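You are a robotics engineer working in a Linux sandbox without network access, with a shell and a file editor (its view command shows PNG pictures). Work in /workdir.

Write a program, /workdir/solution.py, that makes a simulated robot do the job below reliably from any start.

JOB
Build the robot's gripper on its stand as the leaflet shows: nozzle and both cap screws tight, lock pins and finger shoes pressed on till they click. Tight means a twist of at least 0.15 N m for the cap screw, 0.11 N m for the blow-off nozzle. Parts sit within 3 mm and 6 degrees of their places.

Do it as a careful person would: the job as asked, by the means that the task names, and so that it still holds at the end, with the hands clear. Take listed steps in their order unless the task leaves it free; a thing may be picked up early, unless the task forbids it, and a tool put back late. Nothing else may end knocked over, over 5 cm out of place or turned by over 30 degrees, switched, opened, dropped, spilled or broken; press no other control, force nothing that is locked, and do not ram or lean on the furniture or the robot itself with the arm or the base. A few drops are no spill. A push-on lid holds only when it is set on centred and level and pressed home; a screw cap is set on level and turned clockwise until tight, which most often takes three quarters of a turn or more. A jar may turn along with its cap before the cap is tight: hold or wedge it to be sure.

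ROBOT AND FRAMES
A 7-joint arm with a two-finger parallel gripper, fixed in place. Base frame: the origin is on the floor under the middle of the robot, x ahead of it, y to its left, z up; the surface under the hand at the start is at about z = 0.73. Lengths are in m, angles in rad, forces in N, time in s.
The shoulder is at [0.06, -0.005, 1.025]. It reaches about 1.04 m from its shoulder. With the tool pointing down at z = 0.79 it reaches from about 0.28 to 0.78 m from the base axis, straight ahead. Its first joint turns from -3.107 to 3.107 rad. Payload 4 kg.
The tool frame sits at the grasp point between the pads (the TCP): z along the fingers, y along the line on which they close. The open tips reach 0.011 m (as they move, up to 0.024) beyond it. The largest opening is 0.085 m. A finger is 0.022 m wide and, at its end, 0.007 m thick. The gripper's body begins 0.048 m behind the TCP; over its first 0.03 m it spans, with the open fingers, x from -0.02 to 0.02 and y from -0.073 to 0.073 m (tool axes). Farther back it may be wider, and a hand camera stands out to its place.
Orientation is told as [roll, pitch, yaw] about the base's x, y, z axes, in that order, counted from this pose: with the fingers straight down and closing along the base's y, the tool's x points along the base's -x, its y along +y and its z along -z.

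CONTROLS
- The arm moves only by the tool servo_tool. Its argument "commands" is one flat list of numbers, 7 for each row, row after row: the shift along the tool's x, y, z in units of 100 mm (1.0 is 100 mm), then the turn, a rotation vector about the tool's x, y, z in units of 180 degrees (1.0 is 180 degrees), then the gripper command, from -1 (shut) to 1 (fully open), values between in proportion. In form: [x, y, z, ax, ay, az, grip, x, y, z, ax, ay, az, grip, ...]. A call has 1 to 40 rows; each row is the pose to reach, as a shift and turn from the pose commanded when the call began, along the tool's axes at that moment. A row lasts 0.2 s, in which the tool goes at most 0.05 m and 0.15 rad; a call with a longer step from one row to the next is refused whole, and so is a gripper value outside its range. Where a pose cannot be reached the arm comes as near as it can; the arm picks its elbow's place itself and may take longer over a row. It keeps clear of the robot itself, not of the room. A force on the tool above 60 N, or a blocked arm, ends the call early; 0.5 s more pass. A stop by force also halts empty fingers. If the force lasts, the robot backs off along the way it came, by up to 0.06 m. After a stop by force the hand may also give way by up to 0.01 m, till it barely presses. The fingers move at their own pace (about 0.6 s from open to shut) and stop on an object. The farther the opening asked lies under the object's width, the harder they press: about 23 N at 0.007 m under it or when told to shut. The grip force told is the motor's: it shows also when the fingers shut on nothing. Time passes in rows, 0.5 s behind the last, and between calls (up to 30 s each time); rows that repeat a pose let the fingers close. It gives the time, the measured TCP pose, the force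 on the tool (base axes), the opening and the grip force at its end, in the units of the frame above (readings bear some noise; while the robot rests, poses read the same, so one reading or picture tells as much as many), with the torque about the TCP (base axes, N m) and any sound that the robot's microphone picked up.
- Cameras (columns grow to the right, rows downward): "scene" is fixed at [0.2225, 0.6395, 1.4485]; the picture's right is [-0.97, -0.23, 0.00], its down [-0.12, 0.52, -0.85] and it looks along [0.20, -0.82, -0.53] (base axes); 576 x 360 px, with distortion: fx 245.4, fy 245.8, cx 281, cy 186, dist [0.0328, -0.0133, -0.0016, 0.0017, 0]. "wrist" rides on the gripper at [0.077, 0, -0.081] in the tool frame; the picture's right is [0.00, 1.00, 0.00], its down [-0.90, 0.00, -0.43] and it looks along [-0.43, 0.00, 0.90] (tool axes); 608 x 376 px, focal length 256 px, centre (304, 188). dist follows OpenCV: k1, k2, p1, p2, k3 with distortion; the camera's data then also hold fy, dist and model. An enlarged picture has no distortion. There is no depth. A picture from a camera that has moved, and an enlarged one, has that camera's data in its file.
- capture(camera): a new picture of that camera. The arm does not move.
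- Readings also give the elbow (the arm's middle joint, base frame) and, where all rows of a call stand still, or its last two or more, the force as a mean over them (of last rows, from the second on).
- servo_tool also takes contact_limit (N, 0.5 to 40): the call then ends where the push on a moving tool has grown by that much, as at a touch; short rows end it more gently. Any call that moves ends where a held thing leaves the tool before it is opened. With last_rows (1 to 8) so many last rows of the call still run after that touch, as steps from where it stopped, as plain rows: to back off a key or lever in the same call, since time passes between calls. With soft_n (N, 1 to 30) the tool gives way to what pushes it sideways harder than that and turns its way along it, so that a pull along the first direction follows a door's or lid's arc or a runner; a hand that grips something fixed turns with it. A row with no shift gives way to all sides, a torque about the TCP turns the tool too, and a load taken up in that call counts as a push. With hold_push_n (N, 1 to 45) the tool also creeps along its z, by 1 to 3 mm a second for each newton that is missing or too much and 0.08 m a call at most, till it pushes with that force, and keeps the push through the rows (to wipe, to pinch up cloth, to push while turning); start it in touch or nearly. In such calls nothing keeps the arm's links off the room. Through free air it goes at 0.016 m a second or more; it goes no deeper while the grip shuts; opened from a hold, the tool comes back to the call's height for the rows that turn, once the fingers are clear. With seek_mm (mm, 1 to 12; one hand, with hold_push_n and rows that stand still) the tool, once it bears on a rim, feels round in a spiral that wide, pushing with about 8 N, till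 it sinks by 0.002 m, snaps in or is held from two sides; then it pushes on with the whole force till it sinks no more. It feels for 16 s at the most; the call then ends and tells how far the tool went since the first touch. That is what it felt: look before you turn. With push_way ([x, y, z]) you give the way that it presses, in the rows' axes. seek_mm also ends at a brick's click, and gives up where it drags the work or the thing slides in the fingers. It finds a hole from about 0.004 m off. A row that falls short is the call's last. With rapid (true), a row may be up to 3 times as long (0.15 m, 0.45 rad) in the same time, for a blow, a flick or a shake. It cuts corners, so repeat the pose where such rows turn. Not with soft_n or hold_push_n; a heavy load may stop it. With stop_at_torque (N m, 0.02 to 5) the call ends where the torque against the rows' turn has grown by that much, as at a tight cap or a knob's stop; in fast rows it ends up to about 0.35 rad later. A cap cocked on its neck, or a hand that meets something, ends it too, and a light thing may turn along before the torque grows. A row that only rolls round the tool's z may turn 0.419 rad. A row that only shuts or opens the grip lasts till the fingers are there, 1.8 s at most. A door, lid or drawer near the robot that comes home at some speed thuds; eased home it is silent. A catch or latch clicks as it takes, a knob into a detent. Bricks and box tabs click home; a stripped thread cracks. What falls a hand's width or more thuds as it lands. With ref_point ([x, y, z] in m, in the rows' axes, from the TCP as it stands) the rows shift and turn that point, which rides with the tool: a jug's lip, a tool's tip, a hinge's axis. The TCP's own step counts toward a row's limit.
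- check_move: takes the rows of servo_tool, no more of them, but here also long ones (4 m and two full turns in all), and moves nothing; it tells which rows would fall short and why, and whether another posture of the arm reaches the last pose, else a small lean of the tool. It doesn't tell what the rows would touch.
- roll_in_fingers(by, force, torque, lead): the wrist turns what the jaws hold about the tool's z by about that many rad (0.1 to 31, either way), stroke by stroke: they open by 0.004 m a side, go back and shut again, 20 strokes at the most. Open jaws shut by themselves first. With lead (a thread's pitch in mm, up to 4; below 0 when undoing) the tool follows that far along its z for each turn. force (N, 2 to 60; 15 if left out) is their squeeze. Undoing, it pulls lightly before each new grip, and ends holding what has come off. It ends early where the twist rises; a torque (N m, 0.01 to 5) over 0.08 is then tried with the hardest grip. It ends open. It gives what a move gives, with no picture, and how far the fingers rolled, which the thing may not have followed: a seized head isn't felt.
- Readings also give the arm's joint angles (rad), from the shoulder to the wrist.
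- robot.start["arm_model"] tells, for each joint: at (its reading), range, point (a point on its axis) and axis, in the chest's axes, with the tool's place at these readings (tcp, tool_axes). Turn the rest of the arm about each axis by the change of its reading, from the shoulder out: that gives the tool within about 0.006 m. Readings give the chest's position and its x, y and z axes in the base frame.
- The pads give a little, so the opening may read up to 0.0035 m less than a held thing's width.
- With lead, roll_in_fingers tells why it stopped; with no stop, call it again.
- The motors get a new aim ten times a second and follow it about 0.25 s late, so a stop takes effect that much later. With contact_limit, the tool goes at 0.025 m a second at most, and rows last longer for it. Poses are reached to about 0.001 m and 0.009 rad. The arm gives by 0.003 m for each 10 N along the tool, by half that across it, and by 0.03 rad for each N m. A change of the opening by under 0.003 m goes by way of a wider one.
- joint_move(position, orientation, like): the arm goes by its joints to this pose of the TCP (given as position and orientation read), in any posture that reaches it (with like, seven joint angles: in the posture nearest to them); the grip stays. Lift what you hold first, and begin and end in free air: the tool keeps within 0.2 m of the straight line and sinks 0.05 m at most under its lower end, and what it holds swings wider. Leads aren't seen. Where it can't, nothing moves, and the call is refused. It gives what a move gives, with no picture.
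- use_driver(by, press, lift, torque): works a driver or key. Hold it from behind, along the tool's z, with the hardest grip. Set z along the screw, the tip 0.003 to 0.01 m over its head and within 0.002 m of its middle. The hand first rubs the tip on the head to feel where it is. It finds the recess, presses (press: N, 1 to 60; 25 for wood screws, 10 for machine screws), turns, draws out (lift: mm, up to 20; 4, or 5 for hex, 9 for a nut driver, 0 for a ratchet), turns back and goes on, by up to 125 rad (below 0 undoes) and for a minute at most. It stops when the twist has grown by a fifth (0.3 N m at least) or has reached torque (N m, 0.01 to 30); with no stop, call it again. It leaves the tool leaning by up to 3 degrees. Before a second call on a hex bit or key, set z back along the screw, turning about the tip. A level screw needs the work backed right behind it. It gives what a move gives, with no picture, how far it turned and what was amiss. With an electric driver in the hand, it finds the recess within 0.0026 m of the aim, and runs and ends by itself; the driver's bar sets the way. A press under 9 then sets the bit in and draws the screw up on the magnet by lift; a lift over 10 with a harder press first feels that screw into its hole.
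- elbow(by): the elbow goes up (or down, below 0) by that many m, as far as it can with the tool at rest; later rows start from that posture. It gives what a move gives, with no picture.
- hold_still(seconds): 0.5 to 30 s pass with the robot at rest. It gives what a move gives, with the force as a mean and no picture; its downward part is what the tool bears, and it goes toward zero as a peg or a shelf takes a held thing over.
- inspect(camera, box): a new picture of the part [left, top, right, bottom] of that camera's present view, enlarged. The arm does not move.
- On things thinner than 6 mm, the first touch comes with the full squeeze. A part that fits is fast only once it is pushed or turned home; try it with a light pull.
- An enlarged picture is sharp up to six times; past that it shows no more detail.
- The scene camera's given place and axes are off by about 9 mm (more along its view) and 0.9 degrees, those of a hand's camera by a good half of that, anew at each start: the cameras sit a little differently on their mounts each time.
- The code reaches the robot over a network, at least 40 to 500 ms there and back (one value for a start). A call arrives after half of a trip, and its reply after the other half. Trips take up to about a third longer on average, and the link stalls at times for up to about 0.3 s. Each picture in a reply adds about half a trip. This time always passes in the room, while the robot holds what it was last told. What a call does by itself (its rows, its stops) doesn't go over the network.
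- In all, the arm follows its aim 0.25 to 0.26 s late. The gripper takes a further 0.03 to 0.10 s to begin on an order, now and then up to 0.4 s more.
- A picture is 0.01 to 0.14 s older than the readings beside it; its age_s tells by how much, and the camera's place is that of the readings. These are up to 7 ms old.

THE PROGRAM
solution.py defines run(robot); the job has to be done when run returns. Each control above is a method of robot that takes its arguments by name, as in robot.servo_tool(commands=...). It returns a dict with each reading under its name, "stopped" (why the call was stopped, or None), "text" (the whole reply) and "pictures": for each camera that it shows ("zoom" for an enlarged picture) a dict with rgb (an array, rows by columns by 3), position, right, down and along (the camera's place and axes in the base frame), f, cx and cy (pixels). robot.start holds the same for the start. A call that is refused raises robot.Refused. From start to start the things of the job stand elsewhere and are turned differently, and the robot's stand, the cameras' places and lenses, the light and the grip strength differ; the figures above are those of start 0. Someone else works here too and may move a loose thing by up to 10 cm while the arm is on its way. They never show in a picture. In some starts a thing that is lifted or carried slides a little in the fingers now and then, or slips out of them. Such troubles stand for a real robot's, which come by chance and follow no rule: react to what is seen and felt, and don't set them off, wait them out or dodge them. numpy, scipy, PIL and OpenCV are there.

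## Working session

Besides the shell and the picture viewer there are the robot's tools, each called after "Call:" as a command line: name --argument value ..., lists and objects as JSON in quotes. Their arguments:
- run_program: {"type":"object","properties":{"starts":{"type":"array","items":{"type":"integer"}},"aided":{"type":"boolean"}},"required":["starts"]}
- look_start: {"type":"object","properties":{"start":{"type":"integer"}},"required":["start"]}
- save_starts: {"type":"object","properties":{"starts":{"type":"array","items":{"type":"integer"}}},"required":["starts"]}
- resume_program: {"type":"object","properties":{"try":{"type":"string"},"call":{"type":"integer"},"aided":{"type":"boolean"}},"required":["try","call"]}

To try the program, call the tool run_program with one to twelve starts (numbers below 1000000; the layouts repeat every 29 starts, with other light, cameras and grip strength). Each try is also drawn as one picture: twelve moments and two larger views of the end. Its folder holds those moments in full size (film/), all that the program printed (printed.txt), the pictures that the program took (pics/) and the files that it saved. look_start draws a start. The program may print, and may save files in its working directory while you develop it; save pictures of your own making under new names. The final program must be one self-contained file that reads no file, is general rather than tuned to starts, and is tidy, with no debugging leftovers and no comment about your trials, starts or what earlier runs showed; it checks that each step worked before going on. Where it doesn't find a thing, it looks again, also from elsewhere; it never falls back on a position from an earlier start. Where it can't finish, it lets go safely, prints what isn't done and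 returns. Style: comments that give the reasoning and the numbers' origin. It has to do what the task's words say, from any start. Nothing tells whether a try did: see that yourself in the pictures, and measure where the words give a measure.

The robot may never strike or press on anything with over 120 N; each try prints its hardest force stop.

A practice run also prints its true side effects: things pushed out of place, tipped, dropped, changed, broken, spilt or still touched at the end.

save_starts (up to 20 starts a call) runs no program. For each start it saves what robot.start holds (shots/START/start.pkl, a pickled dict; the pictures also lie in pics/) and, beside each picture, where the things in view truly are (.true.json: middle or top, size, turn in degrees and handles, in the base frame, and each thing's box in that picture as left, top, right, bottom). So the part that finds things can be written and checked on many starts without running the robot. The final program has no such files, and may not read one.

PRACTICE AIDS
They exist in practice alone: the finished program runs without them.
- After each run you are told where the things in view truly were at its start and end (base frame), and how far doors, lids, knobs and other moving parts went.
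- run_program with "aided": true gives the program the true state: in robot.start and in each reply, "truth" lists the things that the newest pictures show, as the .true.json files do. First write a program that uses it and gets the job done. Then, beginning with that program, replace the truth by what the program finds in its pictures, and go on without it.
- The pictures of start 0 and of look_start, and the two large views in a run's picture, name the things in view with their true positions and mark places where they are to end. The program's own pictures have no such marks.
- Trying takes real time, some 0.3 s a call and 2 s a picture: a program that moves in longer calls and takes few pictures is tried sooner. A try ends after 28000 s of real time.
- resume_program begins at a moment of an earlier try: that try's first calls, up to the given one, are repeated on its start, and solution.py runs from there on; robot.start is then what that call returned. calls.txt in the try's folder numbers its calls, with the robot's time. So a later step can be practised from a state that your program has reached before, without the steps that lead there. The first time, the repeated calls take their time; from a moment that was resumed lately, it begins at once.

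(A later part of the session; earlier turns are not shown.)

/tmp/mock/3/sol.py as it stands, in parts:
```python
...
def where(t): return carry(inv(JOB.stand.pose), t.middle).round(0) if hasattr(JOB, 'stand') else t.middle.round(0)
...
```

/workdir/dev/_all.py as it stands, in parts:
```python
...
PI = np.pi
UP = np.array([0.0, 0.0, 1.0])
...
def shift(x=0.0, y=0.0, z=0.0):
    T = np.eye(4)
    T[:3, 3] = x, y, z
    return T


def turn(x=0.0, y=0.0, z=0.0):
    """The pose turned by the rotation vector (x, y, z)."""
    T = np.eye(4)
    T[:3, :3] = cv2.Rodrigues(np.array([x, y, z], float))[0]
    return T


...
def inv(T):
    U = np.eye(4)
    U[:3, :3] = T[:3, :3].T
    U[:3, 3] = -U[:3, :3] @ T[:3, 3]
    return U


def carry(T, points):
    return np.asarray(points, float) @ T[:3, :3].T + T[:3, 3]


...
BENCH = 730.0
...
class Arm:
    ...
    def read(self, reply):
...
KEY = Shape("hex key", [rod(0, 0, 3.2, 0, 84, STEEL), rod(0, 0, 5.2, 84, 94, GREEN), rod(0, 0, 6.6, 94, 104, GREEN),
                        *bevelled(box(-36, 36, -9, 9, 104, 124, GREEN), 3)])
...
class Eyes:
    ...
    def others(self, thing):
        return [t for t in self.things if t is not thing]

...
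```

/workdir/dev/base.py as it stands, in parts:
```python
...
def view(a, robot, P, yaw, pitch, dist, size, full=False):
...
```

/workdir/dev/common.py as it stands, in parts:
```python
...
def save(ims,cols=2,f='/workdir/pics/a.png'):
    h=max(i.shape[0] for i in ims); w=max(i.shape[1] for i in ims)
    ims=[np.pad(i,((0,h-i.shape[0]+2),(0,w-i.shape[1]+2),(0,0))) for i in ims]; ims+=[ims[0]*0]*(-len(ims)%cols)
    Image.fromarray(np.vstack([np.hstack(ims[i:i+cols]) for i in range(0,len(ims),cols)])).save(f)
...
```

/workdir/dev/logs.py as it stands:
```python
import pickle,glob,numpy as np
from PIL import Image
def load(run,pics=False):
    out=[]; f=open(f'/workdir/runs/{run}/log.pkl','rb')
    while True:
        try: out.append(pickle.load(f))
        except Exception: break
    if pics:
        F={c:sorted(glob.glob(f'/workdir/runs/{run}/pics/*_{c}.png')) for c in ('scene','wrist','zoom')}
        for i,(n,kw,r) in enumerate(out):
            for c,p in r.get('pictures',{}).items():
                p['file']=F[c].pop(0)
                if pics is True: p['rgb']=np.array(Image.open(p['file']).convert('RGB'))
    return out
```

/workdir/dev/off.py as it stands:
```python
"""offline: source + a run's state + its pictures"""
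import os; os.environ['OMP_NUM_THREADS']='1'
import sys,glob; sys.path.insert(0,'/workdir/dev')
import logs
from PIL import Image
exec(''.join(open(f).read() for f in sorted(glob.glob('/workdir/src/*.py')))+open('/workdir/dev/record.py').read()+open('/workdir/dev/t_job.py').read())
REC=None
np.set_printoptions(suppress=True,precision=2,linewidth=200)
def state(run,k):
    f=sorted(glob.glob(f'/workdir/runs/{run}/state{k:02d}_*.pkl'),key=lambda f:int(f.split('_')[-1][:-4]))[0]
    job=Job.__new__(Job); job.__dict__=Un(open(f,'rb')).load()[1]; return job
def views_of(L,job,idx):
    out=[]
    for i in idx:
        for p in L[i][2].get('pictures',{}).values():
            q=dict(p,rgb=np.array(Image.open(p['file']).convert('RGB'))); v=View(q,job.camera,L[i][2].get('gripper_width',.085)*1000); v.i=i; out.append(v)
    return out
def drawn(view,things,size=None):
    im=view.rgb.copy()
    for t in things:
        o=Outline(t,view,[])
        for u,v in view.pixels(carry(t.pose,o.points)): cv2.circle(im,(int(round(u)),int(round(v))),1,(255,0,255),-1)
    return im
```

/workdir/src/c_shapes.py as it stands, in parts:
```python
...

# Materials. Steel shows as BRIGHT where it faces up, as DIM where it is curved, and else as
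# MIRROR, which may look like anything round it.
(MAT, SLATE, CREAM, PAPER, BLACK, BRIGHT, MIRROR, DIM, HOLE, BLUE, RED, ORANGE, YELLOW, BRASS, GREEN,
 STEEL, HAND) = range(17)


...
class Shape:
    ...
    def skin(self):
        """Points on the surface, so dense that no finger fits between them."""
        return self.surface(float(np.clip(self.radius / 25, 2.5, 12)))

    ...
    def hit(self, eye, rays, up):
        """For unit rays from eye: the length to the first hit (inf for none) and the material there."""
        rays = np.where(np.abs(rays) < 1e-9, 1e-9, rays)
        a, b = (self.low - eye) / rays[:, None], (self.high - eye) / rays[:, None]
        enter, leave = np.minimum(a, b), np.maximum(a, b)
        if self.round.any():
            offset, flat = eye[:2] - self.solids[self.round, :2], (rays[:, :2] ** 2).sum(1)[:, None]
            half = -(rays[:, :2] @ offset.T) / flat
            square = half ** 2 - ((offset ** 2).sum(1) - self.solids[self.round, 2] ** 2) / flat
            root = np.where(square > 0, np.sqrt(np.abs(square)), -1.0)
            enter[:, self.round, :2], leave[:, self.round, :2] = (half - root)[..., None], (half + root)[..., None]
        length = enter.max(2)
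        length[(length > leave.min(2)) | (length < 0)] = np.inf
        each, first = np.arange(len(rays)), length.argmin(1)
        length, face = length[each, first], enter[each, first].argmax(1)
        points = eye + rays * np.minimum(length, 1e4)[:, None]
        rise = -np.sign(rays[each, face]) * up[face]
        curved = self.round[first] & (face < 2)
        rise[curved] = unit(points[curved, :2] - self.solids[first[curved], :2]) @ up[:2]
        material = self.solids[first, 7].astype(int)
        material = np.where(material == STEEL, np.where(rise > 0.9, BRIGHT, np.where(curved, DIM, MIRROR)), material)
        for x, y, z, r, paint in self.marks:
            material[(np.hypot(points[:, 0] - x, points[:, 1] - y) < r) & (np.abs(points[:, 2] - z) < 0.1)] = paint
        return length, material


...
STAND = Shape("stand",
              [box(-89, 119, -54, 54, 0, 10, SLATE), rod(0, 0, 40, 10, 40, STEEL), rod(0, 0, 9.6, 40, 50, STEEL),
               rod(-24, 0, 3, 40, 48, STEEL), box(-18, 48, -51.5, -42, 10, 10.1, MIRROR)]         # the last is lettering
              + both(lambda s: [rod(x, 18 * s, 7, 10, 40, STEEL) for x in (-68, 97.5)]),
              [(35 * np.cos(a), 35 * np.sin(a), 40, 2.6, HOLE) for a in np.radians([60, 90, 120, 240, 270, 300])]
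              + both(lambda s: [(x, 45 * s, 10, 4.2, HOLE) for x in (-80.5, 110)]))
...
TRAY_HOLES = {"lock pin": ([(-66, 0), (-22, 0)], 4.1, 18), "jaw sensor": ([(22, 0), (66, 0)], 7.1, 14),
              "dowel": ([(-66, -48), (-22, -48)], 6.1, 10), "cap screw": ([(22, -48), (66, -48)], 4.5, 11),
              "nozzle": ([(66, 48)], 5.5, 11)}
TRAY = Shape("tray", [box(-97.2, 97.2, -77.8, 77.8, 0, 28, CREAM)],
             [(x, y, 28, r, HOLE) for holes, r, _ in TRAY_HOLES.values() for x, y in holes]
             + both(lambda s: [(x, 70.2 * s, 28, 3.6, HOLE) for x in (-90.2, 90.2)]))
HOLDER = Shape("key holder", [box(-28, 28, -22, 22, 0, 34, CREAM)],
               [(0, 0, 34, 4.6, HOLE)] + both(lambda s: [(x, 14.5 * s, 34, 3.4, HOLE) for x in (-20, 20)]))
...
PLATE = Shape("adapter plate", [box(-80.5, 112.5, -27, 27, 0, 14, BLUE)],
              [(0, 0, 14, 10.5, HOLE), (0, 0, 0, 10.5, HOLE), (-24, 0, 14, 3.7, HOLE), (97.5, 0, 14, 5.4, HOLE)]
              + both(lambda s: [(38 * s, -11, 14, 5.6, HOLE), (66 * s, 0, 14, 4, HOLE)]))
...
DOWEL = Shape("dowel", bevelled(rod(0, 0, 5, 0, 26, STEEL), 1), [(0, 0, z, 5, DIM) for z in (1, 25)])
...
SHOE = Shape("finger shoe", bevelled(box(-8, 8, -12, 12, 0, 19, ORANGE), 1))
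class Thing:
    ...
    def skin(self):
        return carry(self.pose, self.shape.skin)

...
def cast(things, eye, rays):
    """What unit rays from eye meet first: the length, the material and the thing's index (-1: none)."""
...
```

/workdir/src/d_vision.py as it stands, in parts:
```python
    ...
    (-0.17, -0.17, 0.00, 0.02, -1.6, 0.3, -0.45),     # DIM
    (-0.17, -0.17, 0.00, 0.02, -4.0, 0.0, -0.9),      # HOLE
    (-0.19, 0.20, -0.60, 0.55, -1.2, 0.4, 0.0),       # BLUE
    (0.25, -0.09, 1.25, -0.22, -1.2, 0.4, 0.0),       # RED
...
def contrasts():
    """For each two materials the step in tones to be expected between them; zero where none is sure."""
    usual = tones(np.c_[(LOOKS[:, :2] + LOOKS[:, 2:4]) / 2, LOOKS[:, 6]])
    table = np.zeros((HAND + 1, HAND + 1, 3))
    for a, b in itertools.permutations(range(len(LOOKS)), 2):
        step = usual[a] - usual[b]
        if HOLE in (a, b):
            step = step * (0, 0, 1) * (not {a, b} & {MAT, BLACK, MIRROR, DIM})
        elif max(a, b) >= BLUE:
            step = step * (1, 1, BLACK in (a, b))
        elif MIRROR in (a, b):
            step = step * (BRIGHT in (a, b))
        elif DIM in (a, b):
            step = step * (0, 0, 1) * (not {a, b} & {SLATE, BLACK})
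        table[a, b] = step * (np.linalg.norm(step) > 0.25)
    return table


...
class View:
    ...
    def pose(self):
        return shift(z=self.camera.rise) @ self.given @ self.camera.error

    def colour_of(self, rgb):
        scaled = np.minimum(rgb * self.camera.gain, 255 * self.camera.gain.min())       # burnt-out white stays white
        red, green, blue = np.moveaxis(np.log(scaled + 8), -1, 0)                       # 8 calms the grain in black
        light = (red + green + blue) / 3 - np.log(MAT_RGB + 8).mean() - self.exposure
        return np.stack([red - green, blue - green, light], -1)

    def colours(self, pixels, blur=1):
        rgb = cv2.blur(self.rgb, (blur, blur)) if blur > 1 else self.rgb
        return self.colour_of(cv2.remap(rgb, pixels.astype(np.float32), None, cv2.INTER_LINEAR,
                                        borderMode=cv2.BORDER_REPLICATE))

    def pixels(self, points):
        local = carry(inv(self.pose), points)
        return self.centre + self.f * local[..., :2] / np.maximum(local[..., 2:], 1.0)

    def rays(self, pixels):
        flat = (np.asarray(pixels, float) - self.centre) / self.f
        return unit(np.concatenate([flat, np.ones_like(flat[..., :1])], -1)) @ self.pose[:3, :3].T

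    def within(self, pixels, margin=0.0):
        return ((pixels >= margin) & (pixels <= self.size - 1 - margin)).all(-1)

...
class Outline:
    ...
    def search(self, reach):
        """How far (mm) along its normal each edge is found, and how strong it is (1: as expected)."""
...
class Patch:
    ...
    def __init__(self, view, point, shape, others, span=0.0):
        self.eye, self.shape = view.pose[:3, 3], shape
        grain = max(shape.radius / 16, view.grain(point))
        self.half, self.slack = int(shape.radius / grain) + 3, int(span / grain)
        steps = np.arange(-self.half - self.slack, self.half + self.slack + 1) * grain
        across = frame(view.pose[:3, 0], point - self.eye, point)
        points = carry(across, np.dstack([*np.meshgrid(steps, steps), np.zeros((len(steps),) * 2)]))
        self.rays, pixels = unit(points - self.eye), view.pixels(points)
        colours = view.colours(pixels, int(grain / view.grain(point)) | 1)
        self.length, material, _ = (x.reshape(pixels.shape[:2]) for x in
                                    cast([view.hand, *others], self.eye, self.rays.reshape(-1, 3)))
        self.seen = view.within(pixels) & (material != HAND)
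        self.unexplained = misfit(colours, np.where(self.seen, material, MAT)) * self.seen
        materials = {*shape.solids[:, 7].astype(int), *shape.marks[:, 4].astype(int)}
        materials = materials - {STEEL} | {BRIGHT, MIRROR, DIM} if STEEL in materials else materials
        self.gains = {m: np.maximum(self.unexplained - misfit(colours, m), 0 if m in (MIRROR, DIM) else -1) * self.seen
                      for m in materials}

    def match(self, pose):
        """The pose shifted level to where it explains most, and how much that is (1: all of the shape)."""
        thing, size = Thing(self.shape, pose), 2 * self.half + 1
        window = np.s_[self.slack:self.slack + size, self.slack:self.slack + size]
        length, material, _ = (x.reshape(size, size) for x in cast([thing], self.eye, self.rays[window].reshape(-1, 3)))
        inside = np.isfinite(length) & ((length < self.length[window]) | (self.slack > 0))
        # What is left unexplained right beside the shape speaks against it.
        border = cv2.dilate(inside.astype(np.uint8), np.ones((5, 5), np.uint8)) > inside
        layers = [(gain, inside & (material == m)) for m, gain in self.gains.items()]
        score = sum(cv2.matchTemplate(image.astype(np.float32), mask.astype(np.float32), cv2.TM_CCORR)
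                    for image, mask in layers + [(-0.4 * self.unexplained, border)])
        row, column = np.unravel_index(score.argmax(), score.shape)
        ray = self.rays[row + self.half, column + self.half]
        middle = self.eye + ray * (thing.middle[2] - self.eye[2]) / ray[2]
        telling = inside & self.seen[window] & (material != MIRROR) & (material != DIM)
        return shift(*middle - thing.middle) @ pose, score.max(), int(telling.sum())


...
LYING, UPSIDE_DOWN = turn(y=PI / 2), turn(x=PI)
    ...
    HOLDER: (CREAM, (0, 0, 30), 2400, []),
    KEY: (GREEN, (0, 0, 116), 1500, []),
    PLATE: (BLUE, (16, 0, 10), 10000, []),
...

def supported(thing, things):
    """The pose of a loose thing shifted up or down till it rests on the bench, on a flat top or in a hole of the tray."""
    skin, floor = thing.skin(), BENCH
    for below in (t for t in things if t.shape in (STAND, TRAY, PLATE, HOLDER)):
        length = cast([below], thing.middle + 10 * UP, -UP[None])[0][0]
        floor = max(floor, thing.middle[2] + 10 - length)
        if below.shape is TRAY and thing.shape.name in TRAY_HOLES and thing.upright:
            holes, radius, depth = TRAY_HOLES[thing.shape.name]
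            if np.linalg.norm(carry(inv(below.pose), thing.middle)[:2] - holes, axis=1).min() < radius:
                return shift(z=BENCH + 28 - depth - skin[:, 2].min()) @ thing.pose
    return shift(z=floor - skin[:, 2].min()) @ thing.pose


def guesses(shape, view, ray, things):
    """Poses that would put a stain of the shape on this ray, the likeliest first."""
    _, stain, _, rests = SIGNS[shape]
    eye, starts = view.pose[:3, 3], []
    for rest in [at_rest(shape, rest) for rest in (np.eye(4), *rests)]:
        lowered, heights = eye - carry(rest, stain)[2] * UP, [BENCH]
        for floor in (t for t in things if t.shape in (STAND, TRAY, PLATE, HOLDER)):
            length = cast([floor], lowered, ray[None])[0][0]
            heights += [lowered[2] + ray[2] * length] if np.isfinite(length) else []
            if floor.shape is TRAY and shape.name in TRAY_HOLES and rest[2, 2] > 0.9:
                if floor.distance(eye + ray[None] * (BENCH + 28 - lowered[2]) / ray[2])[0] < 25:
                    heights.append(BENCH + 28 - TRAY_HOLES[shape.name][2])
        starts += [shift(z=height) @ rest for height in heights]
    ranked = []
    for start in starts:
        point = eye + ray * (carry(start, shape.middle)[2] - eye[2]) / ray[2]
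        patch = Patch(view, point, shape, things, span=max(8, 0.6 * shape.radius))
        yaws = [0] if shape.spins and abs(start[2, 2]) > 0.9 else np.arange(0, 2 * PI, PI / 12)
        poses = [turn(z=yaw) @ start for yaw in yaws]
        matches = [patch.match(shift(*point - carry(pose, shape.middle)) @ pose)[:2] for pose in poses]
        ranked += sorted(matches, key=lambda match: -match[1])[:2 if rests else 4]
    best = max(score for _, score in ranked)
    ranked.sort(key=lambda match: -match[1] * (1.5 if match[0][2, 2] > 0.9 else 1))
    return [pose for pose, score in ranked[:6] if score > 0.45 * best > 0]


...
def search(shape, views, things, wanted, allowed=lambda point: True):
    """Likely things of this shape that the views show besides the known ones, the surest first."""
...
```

View /tmp/u2.png

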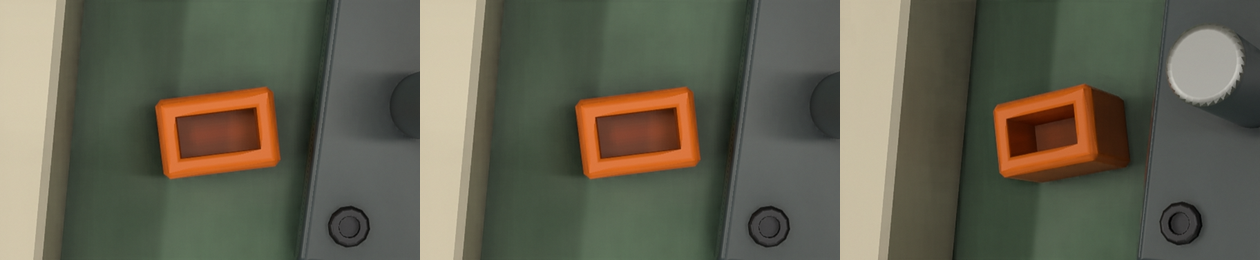

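```bash
cd /workdir; cp -r src /tmp/src_before_ctx5; python3 - <<'E'
import re
def sub(f,a,b):
    s=open(f).read(); assert s.count(a)==1,(f,a,s.count(a)); open(f,'w').write(s.replace(a,b))
c='src/c_shapes.py'; d='src/d_vision.py'
sub(c,'''# Materials. Steel shows as BRIGHT where it faces up, as DIM where it is curved, and else as
# MIRROR, which may look like anything round it.
(MAT, SLATE, CREAM, PAPER, BLACK, BRIGHT, MIRROR, DIM, HOLE, BLUE, RED, ORANGE, YELLOW, BRASS, GREEN,
 STEEL, HAND) = range(17)
''','''# Materials. Steel shows as BRIGHT where it faces up, as DIM on a standing rod, as SHEEN on a
# lying one, and else as MIRROR, which may look like anything round it.
(MAT, SLATE, CREAM, PAPER, BLACK, BRIGHT, MIRROR, DIM, SHEEN, HOLE, BLUE, RED, ORANGE, YELLOW, BRASS, GREEN,
 STEEL, HAND) = range(18)
VAGUE = (MIRROR, DIM, SHEEN)
''')
sub(c,'''        material = np.where(material == STEEL, np.where(rise > 0.9, BRIGHT, np.where(curved, DIM, MIRROR)), material)
''','''        material = np.select([material != STEEL, rise > 0.9, ~curved], [material, BRIGHT, MIRROR],
                             DIM if abs(up[2]) > 0.8 else SHEEN)
''')
sub(d,'''    (-0.17, -0.17, 0.00, 0.02, -4.0, 0.0, -0.9),      # HOLE
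''','''    (0.04, -0.13, 0.00, 0.00, -0.6, 0.7, -0.1),       # SHEEN
    (-0.17, -0.17, 0.00, 0.02, -4.0, 0.0, -0.9),      # HOLE
''')
sub(d,'''(not {a, b} & {MAT, BLACK, MIRROR, DIM})''','''(not {a, b} & {MAT, BLACK, *VAGUE})''')
sub(d,'''        elif DIM in (a, b):
''','''        elif {a, b} == {SHEEN, MAT}:
            step = step * (1, 1, 0)
        elif DIM in (a, b):
''')
sub(d,'''materials - {STEEL} | {BRIGHT, MIRROR, DIM} if''','''materials - {STEEL} | {BRIGHT, *VAGUE} if''')
sub(d,'''0 if m in (MIRROR, DIM) else -1)''','''0 if m in VAGUE else -1)''')
sub(d,'''& (material != MIRROR) & (material != DIM)''','''& ~np.isin(material, VAGUE)''')
sub(d,'''KEY: (GREEN, (0, 0, 116), 1500, []),''','''KEY: (GREEN, (0, 0, 116), 1500, [turn(x=1.515)]),''')
s=open(d).read()
a=s.index('def supported('); b=s.index('def guesses(')
s=s[:a]+'''def supported(thing, things):
    """The pose of a loose thing shifted up or down till it rests on the bench, on a flat top or in its hole of the tray.

    In any other hole, whose depth is not known, it stays where it is.
    """
    lowest, floor = thing.skin()[:, 2].min(), BENCH
    standing = thing.pose[2, 2] > 0.6
    above = np.r_[(thing.pose[:3, 3] if standing else thing.middle)[:2], thing.middle[2] + 10]
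    for below in (t for t in things if t.shape in (STAND, TRAY, PLATE, HOLDER)):
        (length,), (material,), _ = cast([below], above, -UP[None])
        floor = max(floor, above[2] - length)
        if below.shape is TRAY and thing.shape.name in TRAY_HOLES and standing:
            holes, radius, depth = TRAY_HOLES[thing.shape.name]
            if np.linalg.norm(carry(inv(below.pose), above)[:2] - holes, axis=1).min() < radius:
                return shift(z=BENCH + 28 - depth - lowest) @ thing.pose
        if material == HOLE and standing and lowest < floor:
            return thing.pose
    return shift(z=floor - lowest) @ thing.pose


'''+s[b:]
s=s.rstrip('\n')+'''


def hollow(pose, view):
    """Whether the face at the foot of a shoe with this pose is darker in its middle than round its rim."""
    middle, rim = np.mgrid[-2:3, -6:7, 0:1].T, np.mgrid[-6:7:12, -9:10, 0:1].T
    middle, rim = (np.median(view.colours(view.pixels(carry(pose, points)))[..., 2]) for points in (middle, rim))
    return rim - middle > 0.15


def socket_heading(screw, view):
    """The way in which a flat of the screw's socket faces; round the socket's rim it is darkest at the flats."""
    a = np.linspace(0, 2 * PI, 72, endpoint=False)
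    rings = carry(screw.pose, (0, 0, 26)) + np.arange(2.7, 4.1, 0.15)[:, None, None] * np.c_[np.cos(a), np.sin(a), 0 * a]
    return np.angle(-(view.colours(view.pixels(rings))[..., 2] * np.exp(6j * a)).sum()) / 6


def find_tip(pose, view):
    """Where the tip of an upright key near this pose is seen against the tray, at the same height; or None.

    The shaft mirrors the tray and is only a little darker, but its edges are sharper than any shadow's.
    """
    def sharp(image):
        return cv2.GaussianBlur(image, (0, 0), 0.4 / grain) - cv2.GaussianBlur(image, (0, 0), 0.15 / grain)

    def bar(low):
        a = (np.arange(6) + 0.5) * PI / 3
        corners = carry(pose, [(3.46 * np.cos(b), 3.46 * np.sin(b), z) for b in a for z in (low, 40)])
        hull = cv2.convexHull(np.int32(16 * (view.pixels(corners) - view.pixels(pose[:3, 3]) + half)))
        return sharp(cv2.fillConvexPoly(np.zeros((2 * half + 1,) * 2, np.float32), hull, 1.0, shift=4))

    grain = view.grain(pose[:3, 3])
    half = int(5.5 / grain)
    pattern = bar(-40) / 2 - bar(0)         # the sides count against a place where they go on past the tip
    edges = np.clip(sharp(view.colour_of(view.rgb)[..., 2].astype(np.float32)), -0.03, 0.03)
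    _, score, _, corner = cv2.minMaxLoc(cv2.matchTemplate(edges, pattern, cv2.TM_CCOEFF_NORMED))
    eye, ray = view.pose[:3, 3], view.rays(np.add(corner, half))
    return (eye + ray * (pose[2, 3] - eye[2]) / ray[2] if score > 0.25 else None), score
'''
open(d,'w').write(s)
E
cat > /tmp/a.py <<'E'
exec(open('/workdir/dev/off.py').read())
run='020_start10'; L=logs.load(run,'names'); job=state(run,3)
things=[t for t in job.things if not (t.shape is DOWEL and t.middle[0]>680)]
for idx in ((152,154,156),range(158,197)):
    V=views_of(L,job,idx)
    print([(t.middle,t.pose[:3,2],t.belief) for t in search(DOWEL,V,things,1)])
# shoes
for t in job.things:
    if t.shape is SHOE and t.middle[2]<745:
        for v in views_of(L,job,(74,76)): print('upside',hollow(t.pose@shift(z=19)@UPSIDE_DOWN,v))
run='020_start3'; L=logs.load(run,'names'); job=state(run,18)
for i in range(618,654):
  for v in views_of(L,job,(i,)):
    for t in job.loose:
        if t.shape is SHOE and v.within(v.pixels(t.middle),60): print(i,'plain',hollow(t.pose@shift(z=19)@UPSIDE_DOWN,v))
# fallen key
run='020_start0'; L=logs.load(run,'names'); last=None
for i,(n,kw,r) in enumerate(L):
    d=[(np.round(np.array(x['centre'])*1000).tolist(),x['tilt'],x['yaw']) for x in r.get('truth',[]) if 'key' in x['name'] and 'holder' not in x['name']]
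    if d!=last and d: print(i,n,d); last=d
E
python3 /tmp/a.py; tail -32 runs/020_start0/trace.txt | cut -c1-150
```

```text
[(array([704.08, 155.5 , 734.11]), array([ 0.61,  0.79, -0.  ]), 0.5451862149568332)]
[(array([704.17, 155.69, 734.21]), array([-0.61, -0.8 , -0.  ]), 0.5860033282066557)]
[274 572s cpu90]  pick True width 12.9
[278 582s cpu91]  hold [0. 0. 0.] 0.0deg err [ 0.5 -0.3 -4. ] tilt 1/3
[281 587s cpu91]  lowered [-0.5 -0.6 -1. ] F [-1.5 -1.1  3.3]
[287 597s cpu92]  measure cap screw [66. -1. 63.] b0.93 err [ 1.4 -0.1 -0.5] tilt 0/0
[287 597s cpu92] == 8 tightening the screws
[291 603s cpu93]  measure hex key [230. 133.  66.] b0.76 err [ 1.   0.  -0.2] dyaw -0.0 tilt 0/0
[291 603s cpu93]  measure hex key [232. 132.  96.] b0.09 err [-0.3 -2.1 30.3] dyaw -2.3 tilt 0/0
[291 603s cpu93]  plan 8/8 w72 o84/84 c0.1/0.1 at[  0. -12.]>0/0 w18 o30/30 c0.1/0.0 at[  0. -12.]
[298 616s cpu93]  pick True width 72.1
[299 619s cpu94]    . servo_tool {} | heard: thud | stopped in row 12: the held thing left the tool; the commanded pose is now the measured one 
[299 619s cpu94] !! TROUBLE <run_path>.Trouble: the hex key has left the fingers
[301 623s cpu94] == 8 tightening the screws
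[305 628s cpu94]  measure hex key [-80.  53.  69.] b0.00 err [ 38.3 -19.7  60.5] dyaw 29.5 tilt 0/90
[305 628s cpu97]  measure hex key [-83.  53.  75.] b0.00 err [ 38.4 -16.8  65.7] dyaw 27.2 tilt 0/90
[305 628s cpu97]  discover hex key
[311 638s cpu100]  discover hex key
[351 692s cpu104]  discover hex key
[351 692s cpu104] !! TROUBLE <run_path>.Trouble: the hex key is not to be seen
[353 699s cpu104] == 8 tightening the screws
[361 712s cpu104]  measure hex key [-80.  54.  73.] b0.00 err [ 38.5 -19.7  64.2] dyaw 30.8 tilt 0/90
[361 712s cpu106]  discover hex key
[367 721s cpu110]  discover hex key
[407 776s cpu113]  discover hex key
[407 776s cpu113] !! TROUBLE <run_path>.Trouble: the hex key is not to be seen
[409 782s cpu113] == 8 tightening the screws
[415 792s cpu114]  measure hex key [-81.  54.  74.] b0.00 err [ 38.9 -18.4  64.8] dyaw 28.7 tilt 0/90
[415 792s cpu116]  measure hex key [-81.  54.  65.] b0.00 err [ 38.7 -19.3  56.2] dyaw 28.7 tilt 0/90
[415 792s cpu116]  discover hex key
[421 801s cpu118]  discover hex key
[461 856s cpu122]  discover hex key
[461 856s cpu122] !! TROUBLE <run_path>.Trouble: the hex key is not to be seen
[464 864s cpu122] endTraceback (most recent call last):
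  File "/tmp/a.py", line 10, in <module>
    for v in views_of(L,job,(74,76)): print('upside',hollow(t.pose@shift(z=19)@UPSIDE_DOWN,v))
                                                     ~~~~~~^^^^^^^^^^^^^^^^^^^^^^^^^^^^^^^^^^
  File "<string>", line 882, in hollow
  File "<string>", line 882, in <genexpr>
  File "<string>", line 575, in colours
cv2.error: OpenCV(4.12.0) /io/opencv/modules/imgproc/src/imgwarp.cpp:1821: error: (-215:Assertion failed) ((map1.type() == CV_32FC2 || map1.type() == CV_16SC2) && map2.empty()) || (map1.type() == CV_32FC1 && map2.type() == CV_32FC1) in function 'remap'
```

```bash
cd /workdir; python3 - <<'E'
f='src/d_vision.py'; s=open(f).read()
s=s.replace('''    middle, rim = np.mgrid[-2:3, -6:7, 0:1].T, np.mgrid[-6:7:12, -9:10, 0:1].T
''','''    middle, rim = np.mgrid[-2:3, -6:7, 0:1].T[0], np.mgrid[-6:7:12, -9:10, 0:1].T[0]
''').replace("    return rim - middle > 0.15","    return rim - middle > 0.15#H")
open(f,'w').write(s)
E
sed -i 's/return rim - middle > 0.15#H/return rim - middle/' src/d_vision.py; sed -i '3,7d' /tmp/a.py; sed -i '2a pass' /tmp/a.py;  python3 - <<'E'
s=open('/tmp/a.py').read()
s+='''
job=state('020_start0',8); things=job.others(job.key)
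for idx in (range(306,312),range(312,352)):
    V=views_of(L,job,idx); t0=time.process_time()
    print([(carry(t.pose,(0,0,62)),t.pose[:3,2],t.belief) for t in search(KEY,V,things,1)],time.process_time()-t0)
'''
open('/tmp/a.py','w').write(s)
E
python3 /tmp/a.py;  sed -i 's/^    return rim - middle$/    return rim - middle > 0.15/' src/d_vision.py
```

```text
upside 1.2921689
620 plain -0.043123484
624 plain -0.034651995
626 plain 0.014314175
648 plain -0.04454851
652 plain -0.0038003922
0 start [([748.0, -235.0, 796.0], 0, -90.0)]
298 servo_tool [([748.0, -235.0, 834.0], 0, -90.0)]
299 servo_tool [([631.0, 95.0, 739.0], 90, 92.0)]
[(array([631.96,  95.76, 739.37]), array([1.  , 0.04, 0.06]), 0.5550909461797009)] 1.506876815
[(array([632.09,  95.88, 740.08]), array([1.  , 0.04, 0.06]), 0.4602213763126347)] 2.4393626639999995
```

```bash
cd /workdir; sed -i 's/^    return rim - middle > 0.15$/    return rim - middle > 0.3/' src/d_vision.py; cat > /tmp/a.py <<'E'
exec(open('/workdir/dev/off.py').read())
import re
tiles=[]
for run in ('022_start3','022_start16'):
    L=logs.load(run,'names'); job=state(run,5)
    idx=[int(l[1:].split()[0]) for l in open(f'/workdir/runs/{run}/trace.txt') if ' sight ' in l]
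    for v in views_of(L,job,idx):
        k=[x for x in L[v.i][2]['truth'] if x['name']=='t-handle hex key'][0]
        pose=shift(*np.array(k['centre'])*1000-62*UP)@turn(z=np.radians(k['yaw']))
        t0=time.process_time(); p,score=find_tip(pose,v)
        print(run,v.i,None if p is None else p-pose[:3,3],round(score,2),k['tilt'],round(time.process_time()-t0,2))
        im=v.rgb.copy()
        if p is not None:
            q=shift(*p-pose[:3,3])@pose
            for b in (np.arange(6)+.5)*PI/3:
                u=v.pixels(carry(q,(3.46*np.cos(b),3.46*np.sin(b),0))); cv2.circle(im,(int(round(u[0])),int(round(u[1]))),2,(255,0,0),-1)
            c=v.pixels(p).astype(int); im=im[max(c[1]-80,0):c[1]+80,c[0]-80:c[0]+80]
        tiles.append(cv2.resize(im,(200,200)))
tiles+=[0*tiles[0]]*(-len(tiles)%7)
Image.fromarray(np.vstack([np.hstack(tiles[k:k+7]) for k in range(0,len(tiles),7)])).save('/tmp/u2.png')
E
python3 /tmp/a.py
```

```text
022_start3 351 [ 0.09 -0.7   0.  ] 0.7 0 0.04
022_start3 353 [ 0.23 -1.17  0.  ] 0.77 0 0.03
022_start3 622 [-3.33 -3.05  0.  ] 0.72 4 0.03
022_start3 624 [-3.8  -3.11  0.  ] 0.79 4 0.03
022_start16 224 [-1.26 -0.86  0.  ] 0.55 0 0.03
022_start16 226 [-0.38  0.49  0.  ] 0.74 0 0.03
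022_start16 367 [-0.63  0.16  0.  ] 0.65 0 0.03
022_start16 369 [-0.99 -0.24  0.  ] 0.74 0 0.03
022_start16 506 [-2.07 -0.49  0.  ] 0.42 1 0.03
022_start16 508 [-2.11 -0.62  0.  ] 0.51 1 0.03
022_start16 711 [-0.54 -0.11  0.  ] 0.5 0 0.03
022_start16 713 [-0.21 -0.17  0.  ] 0.62 0 0.03
```

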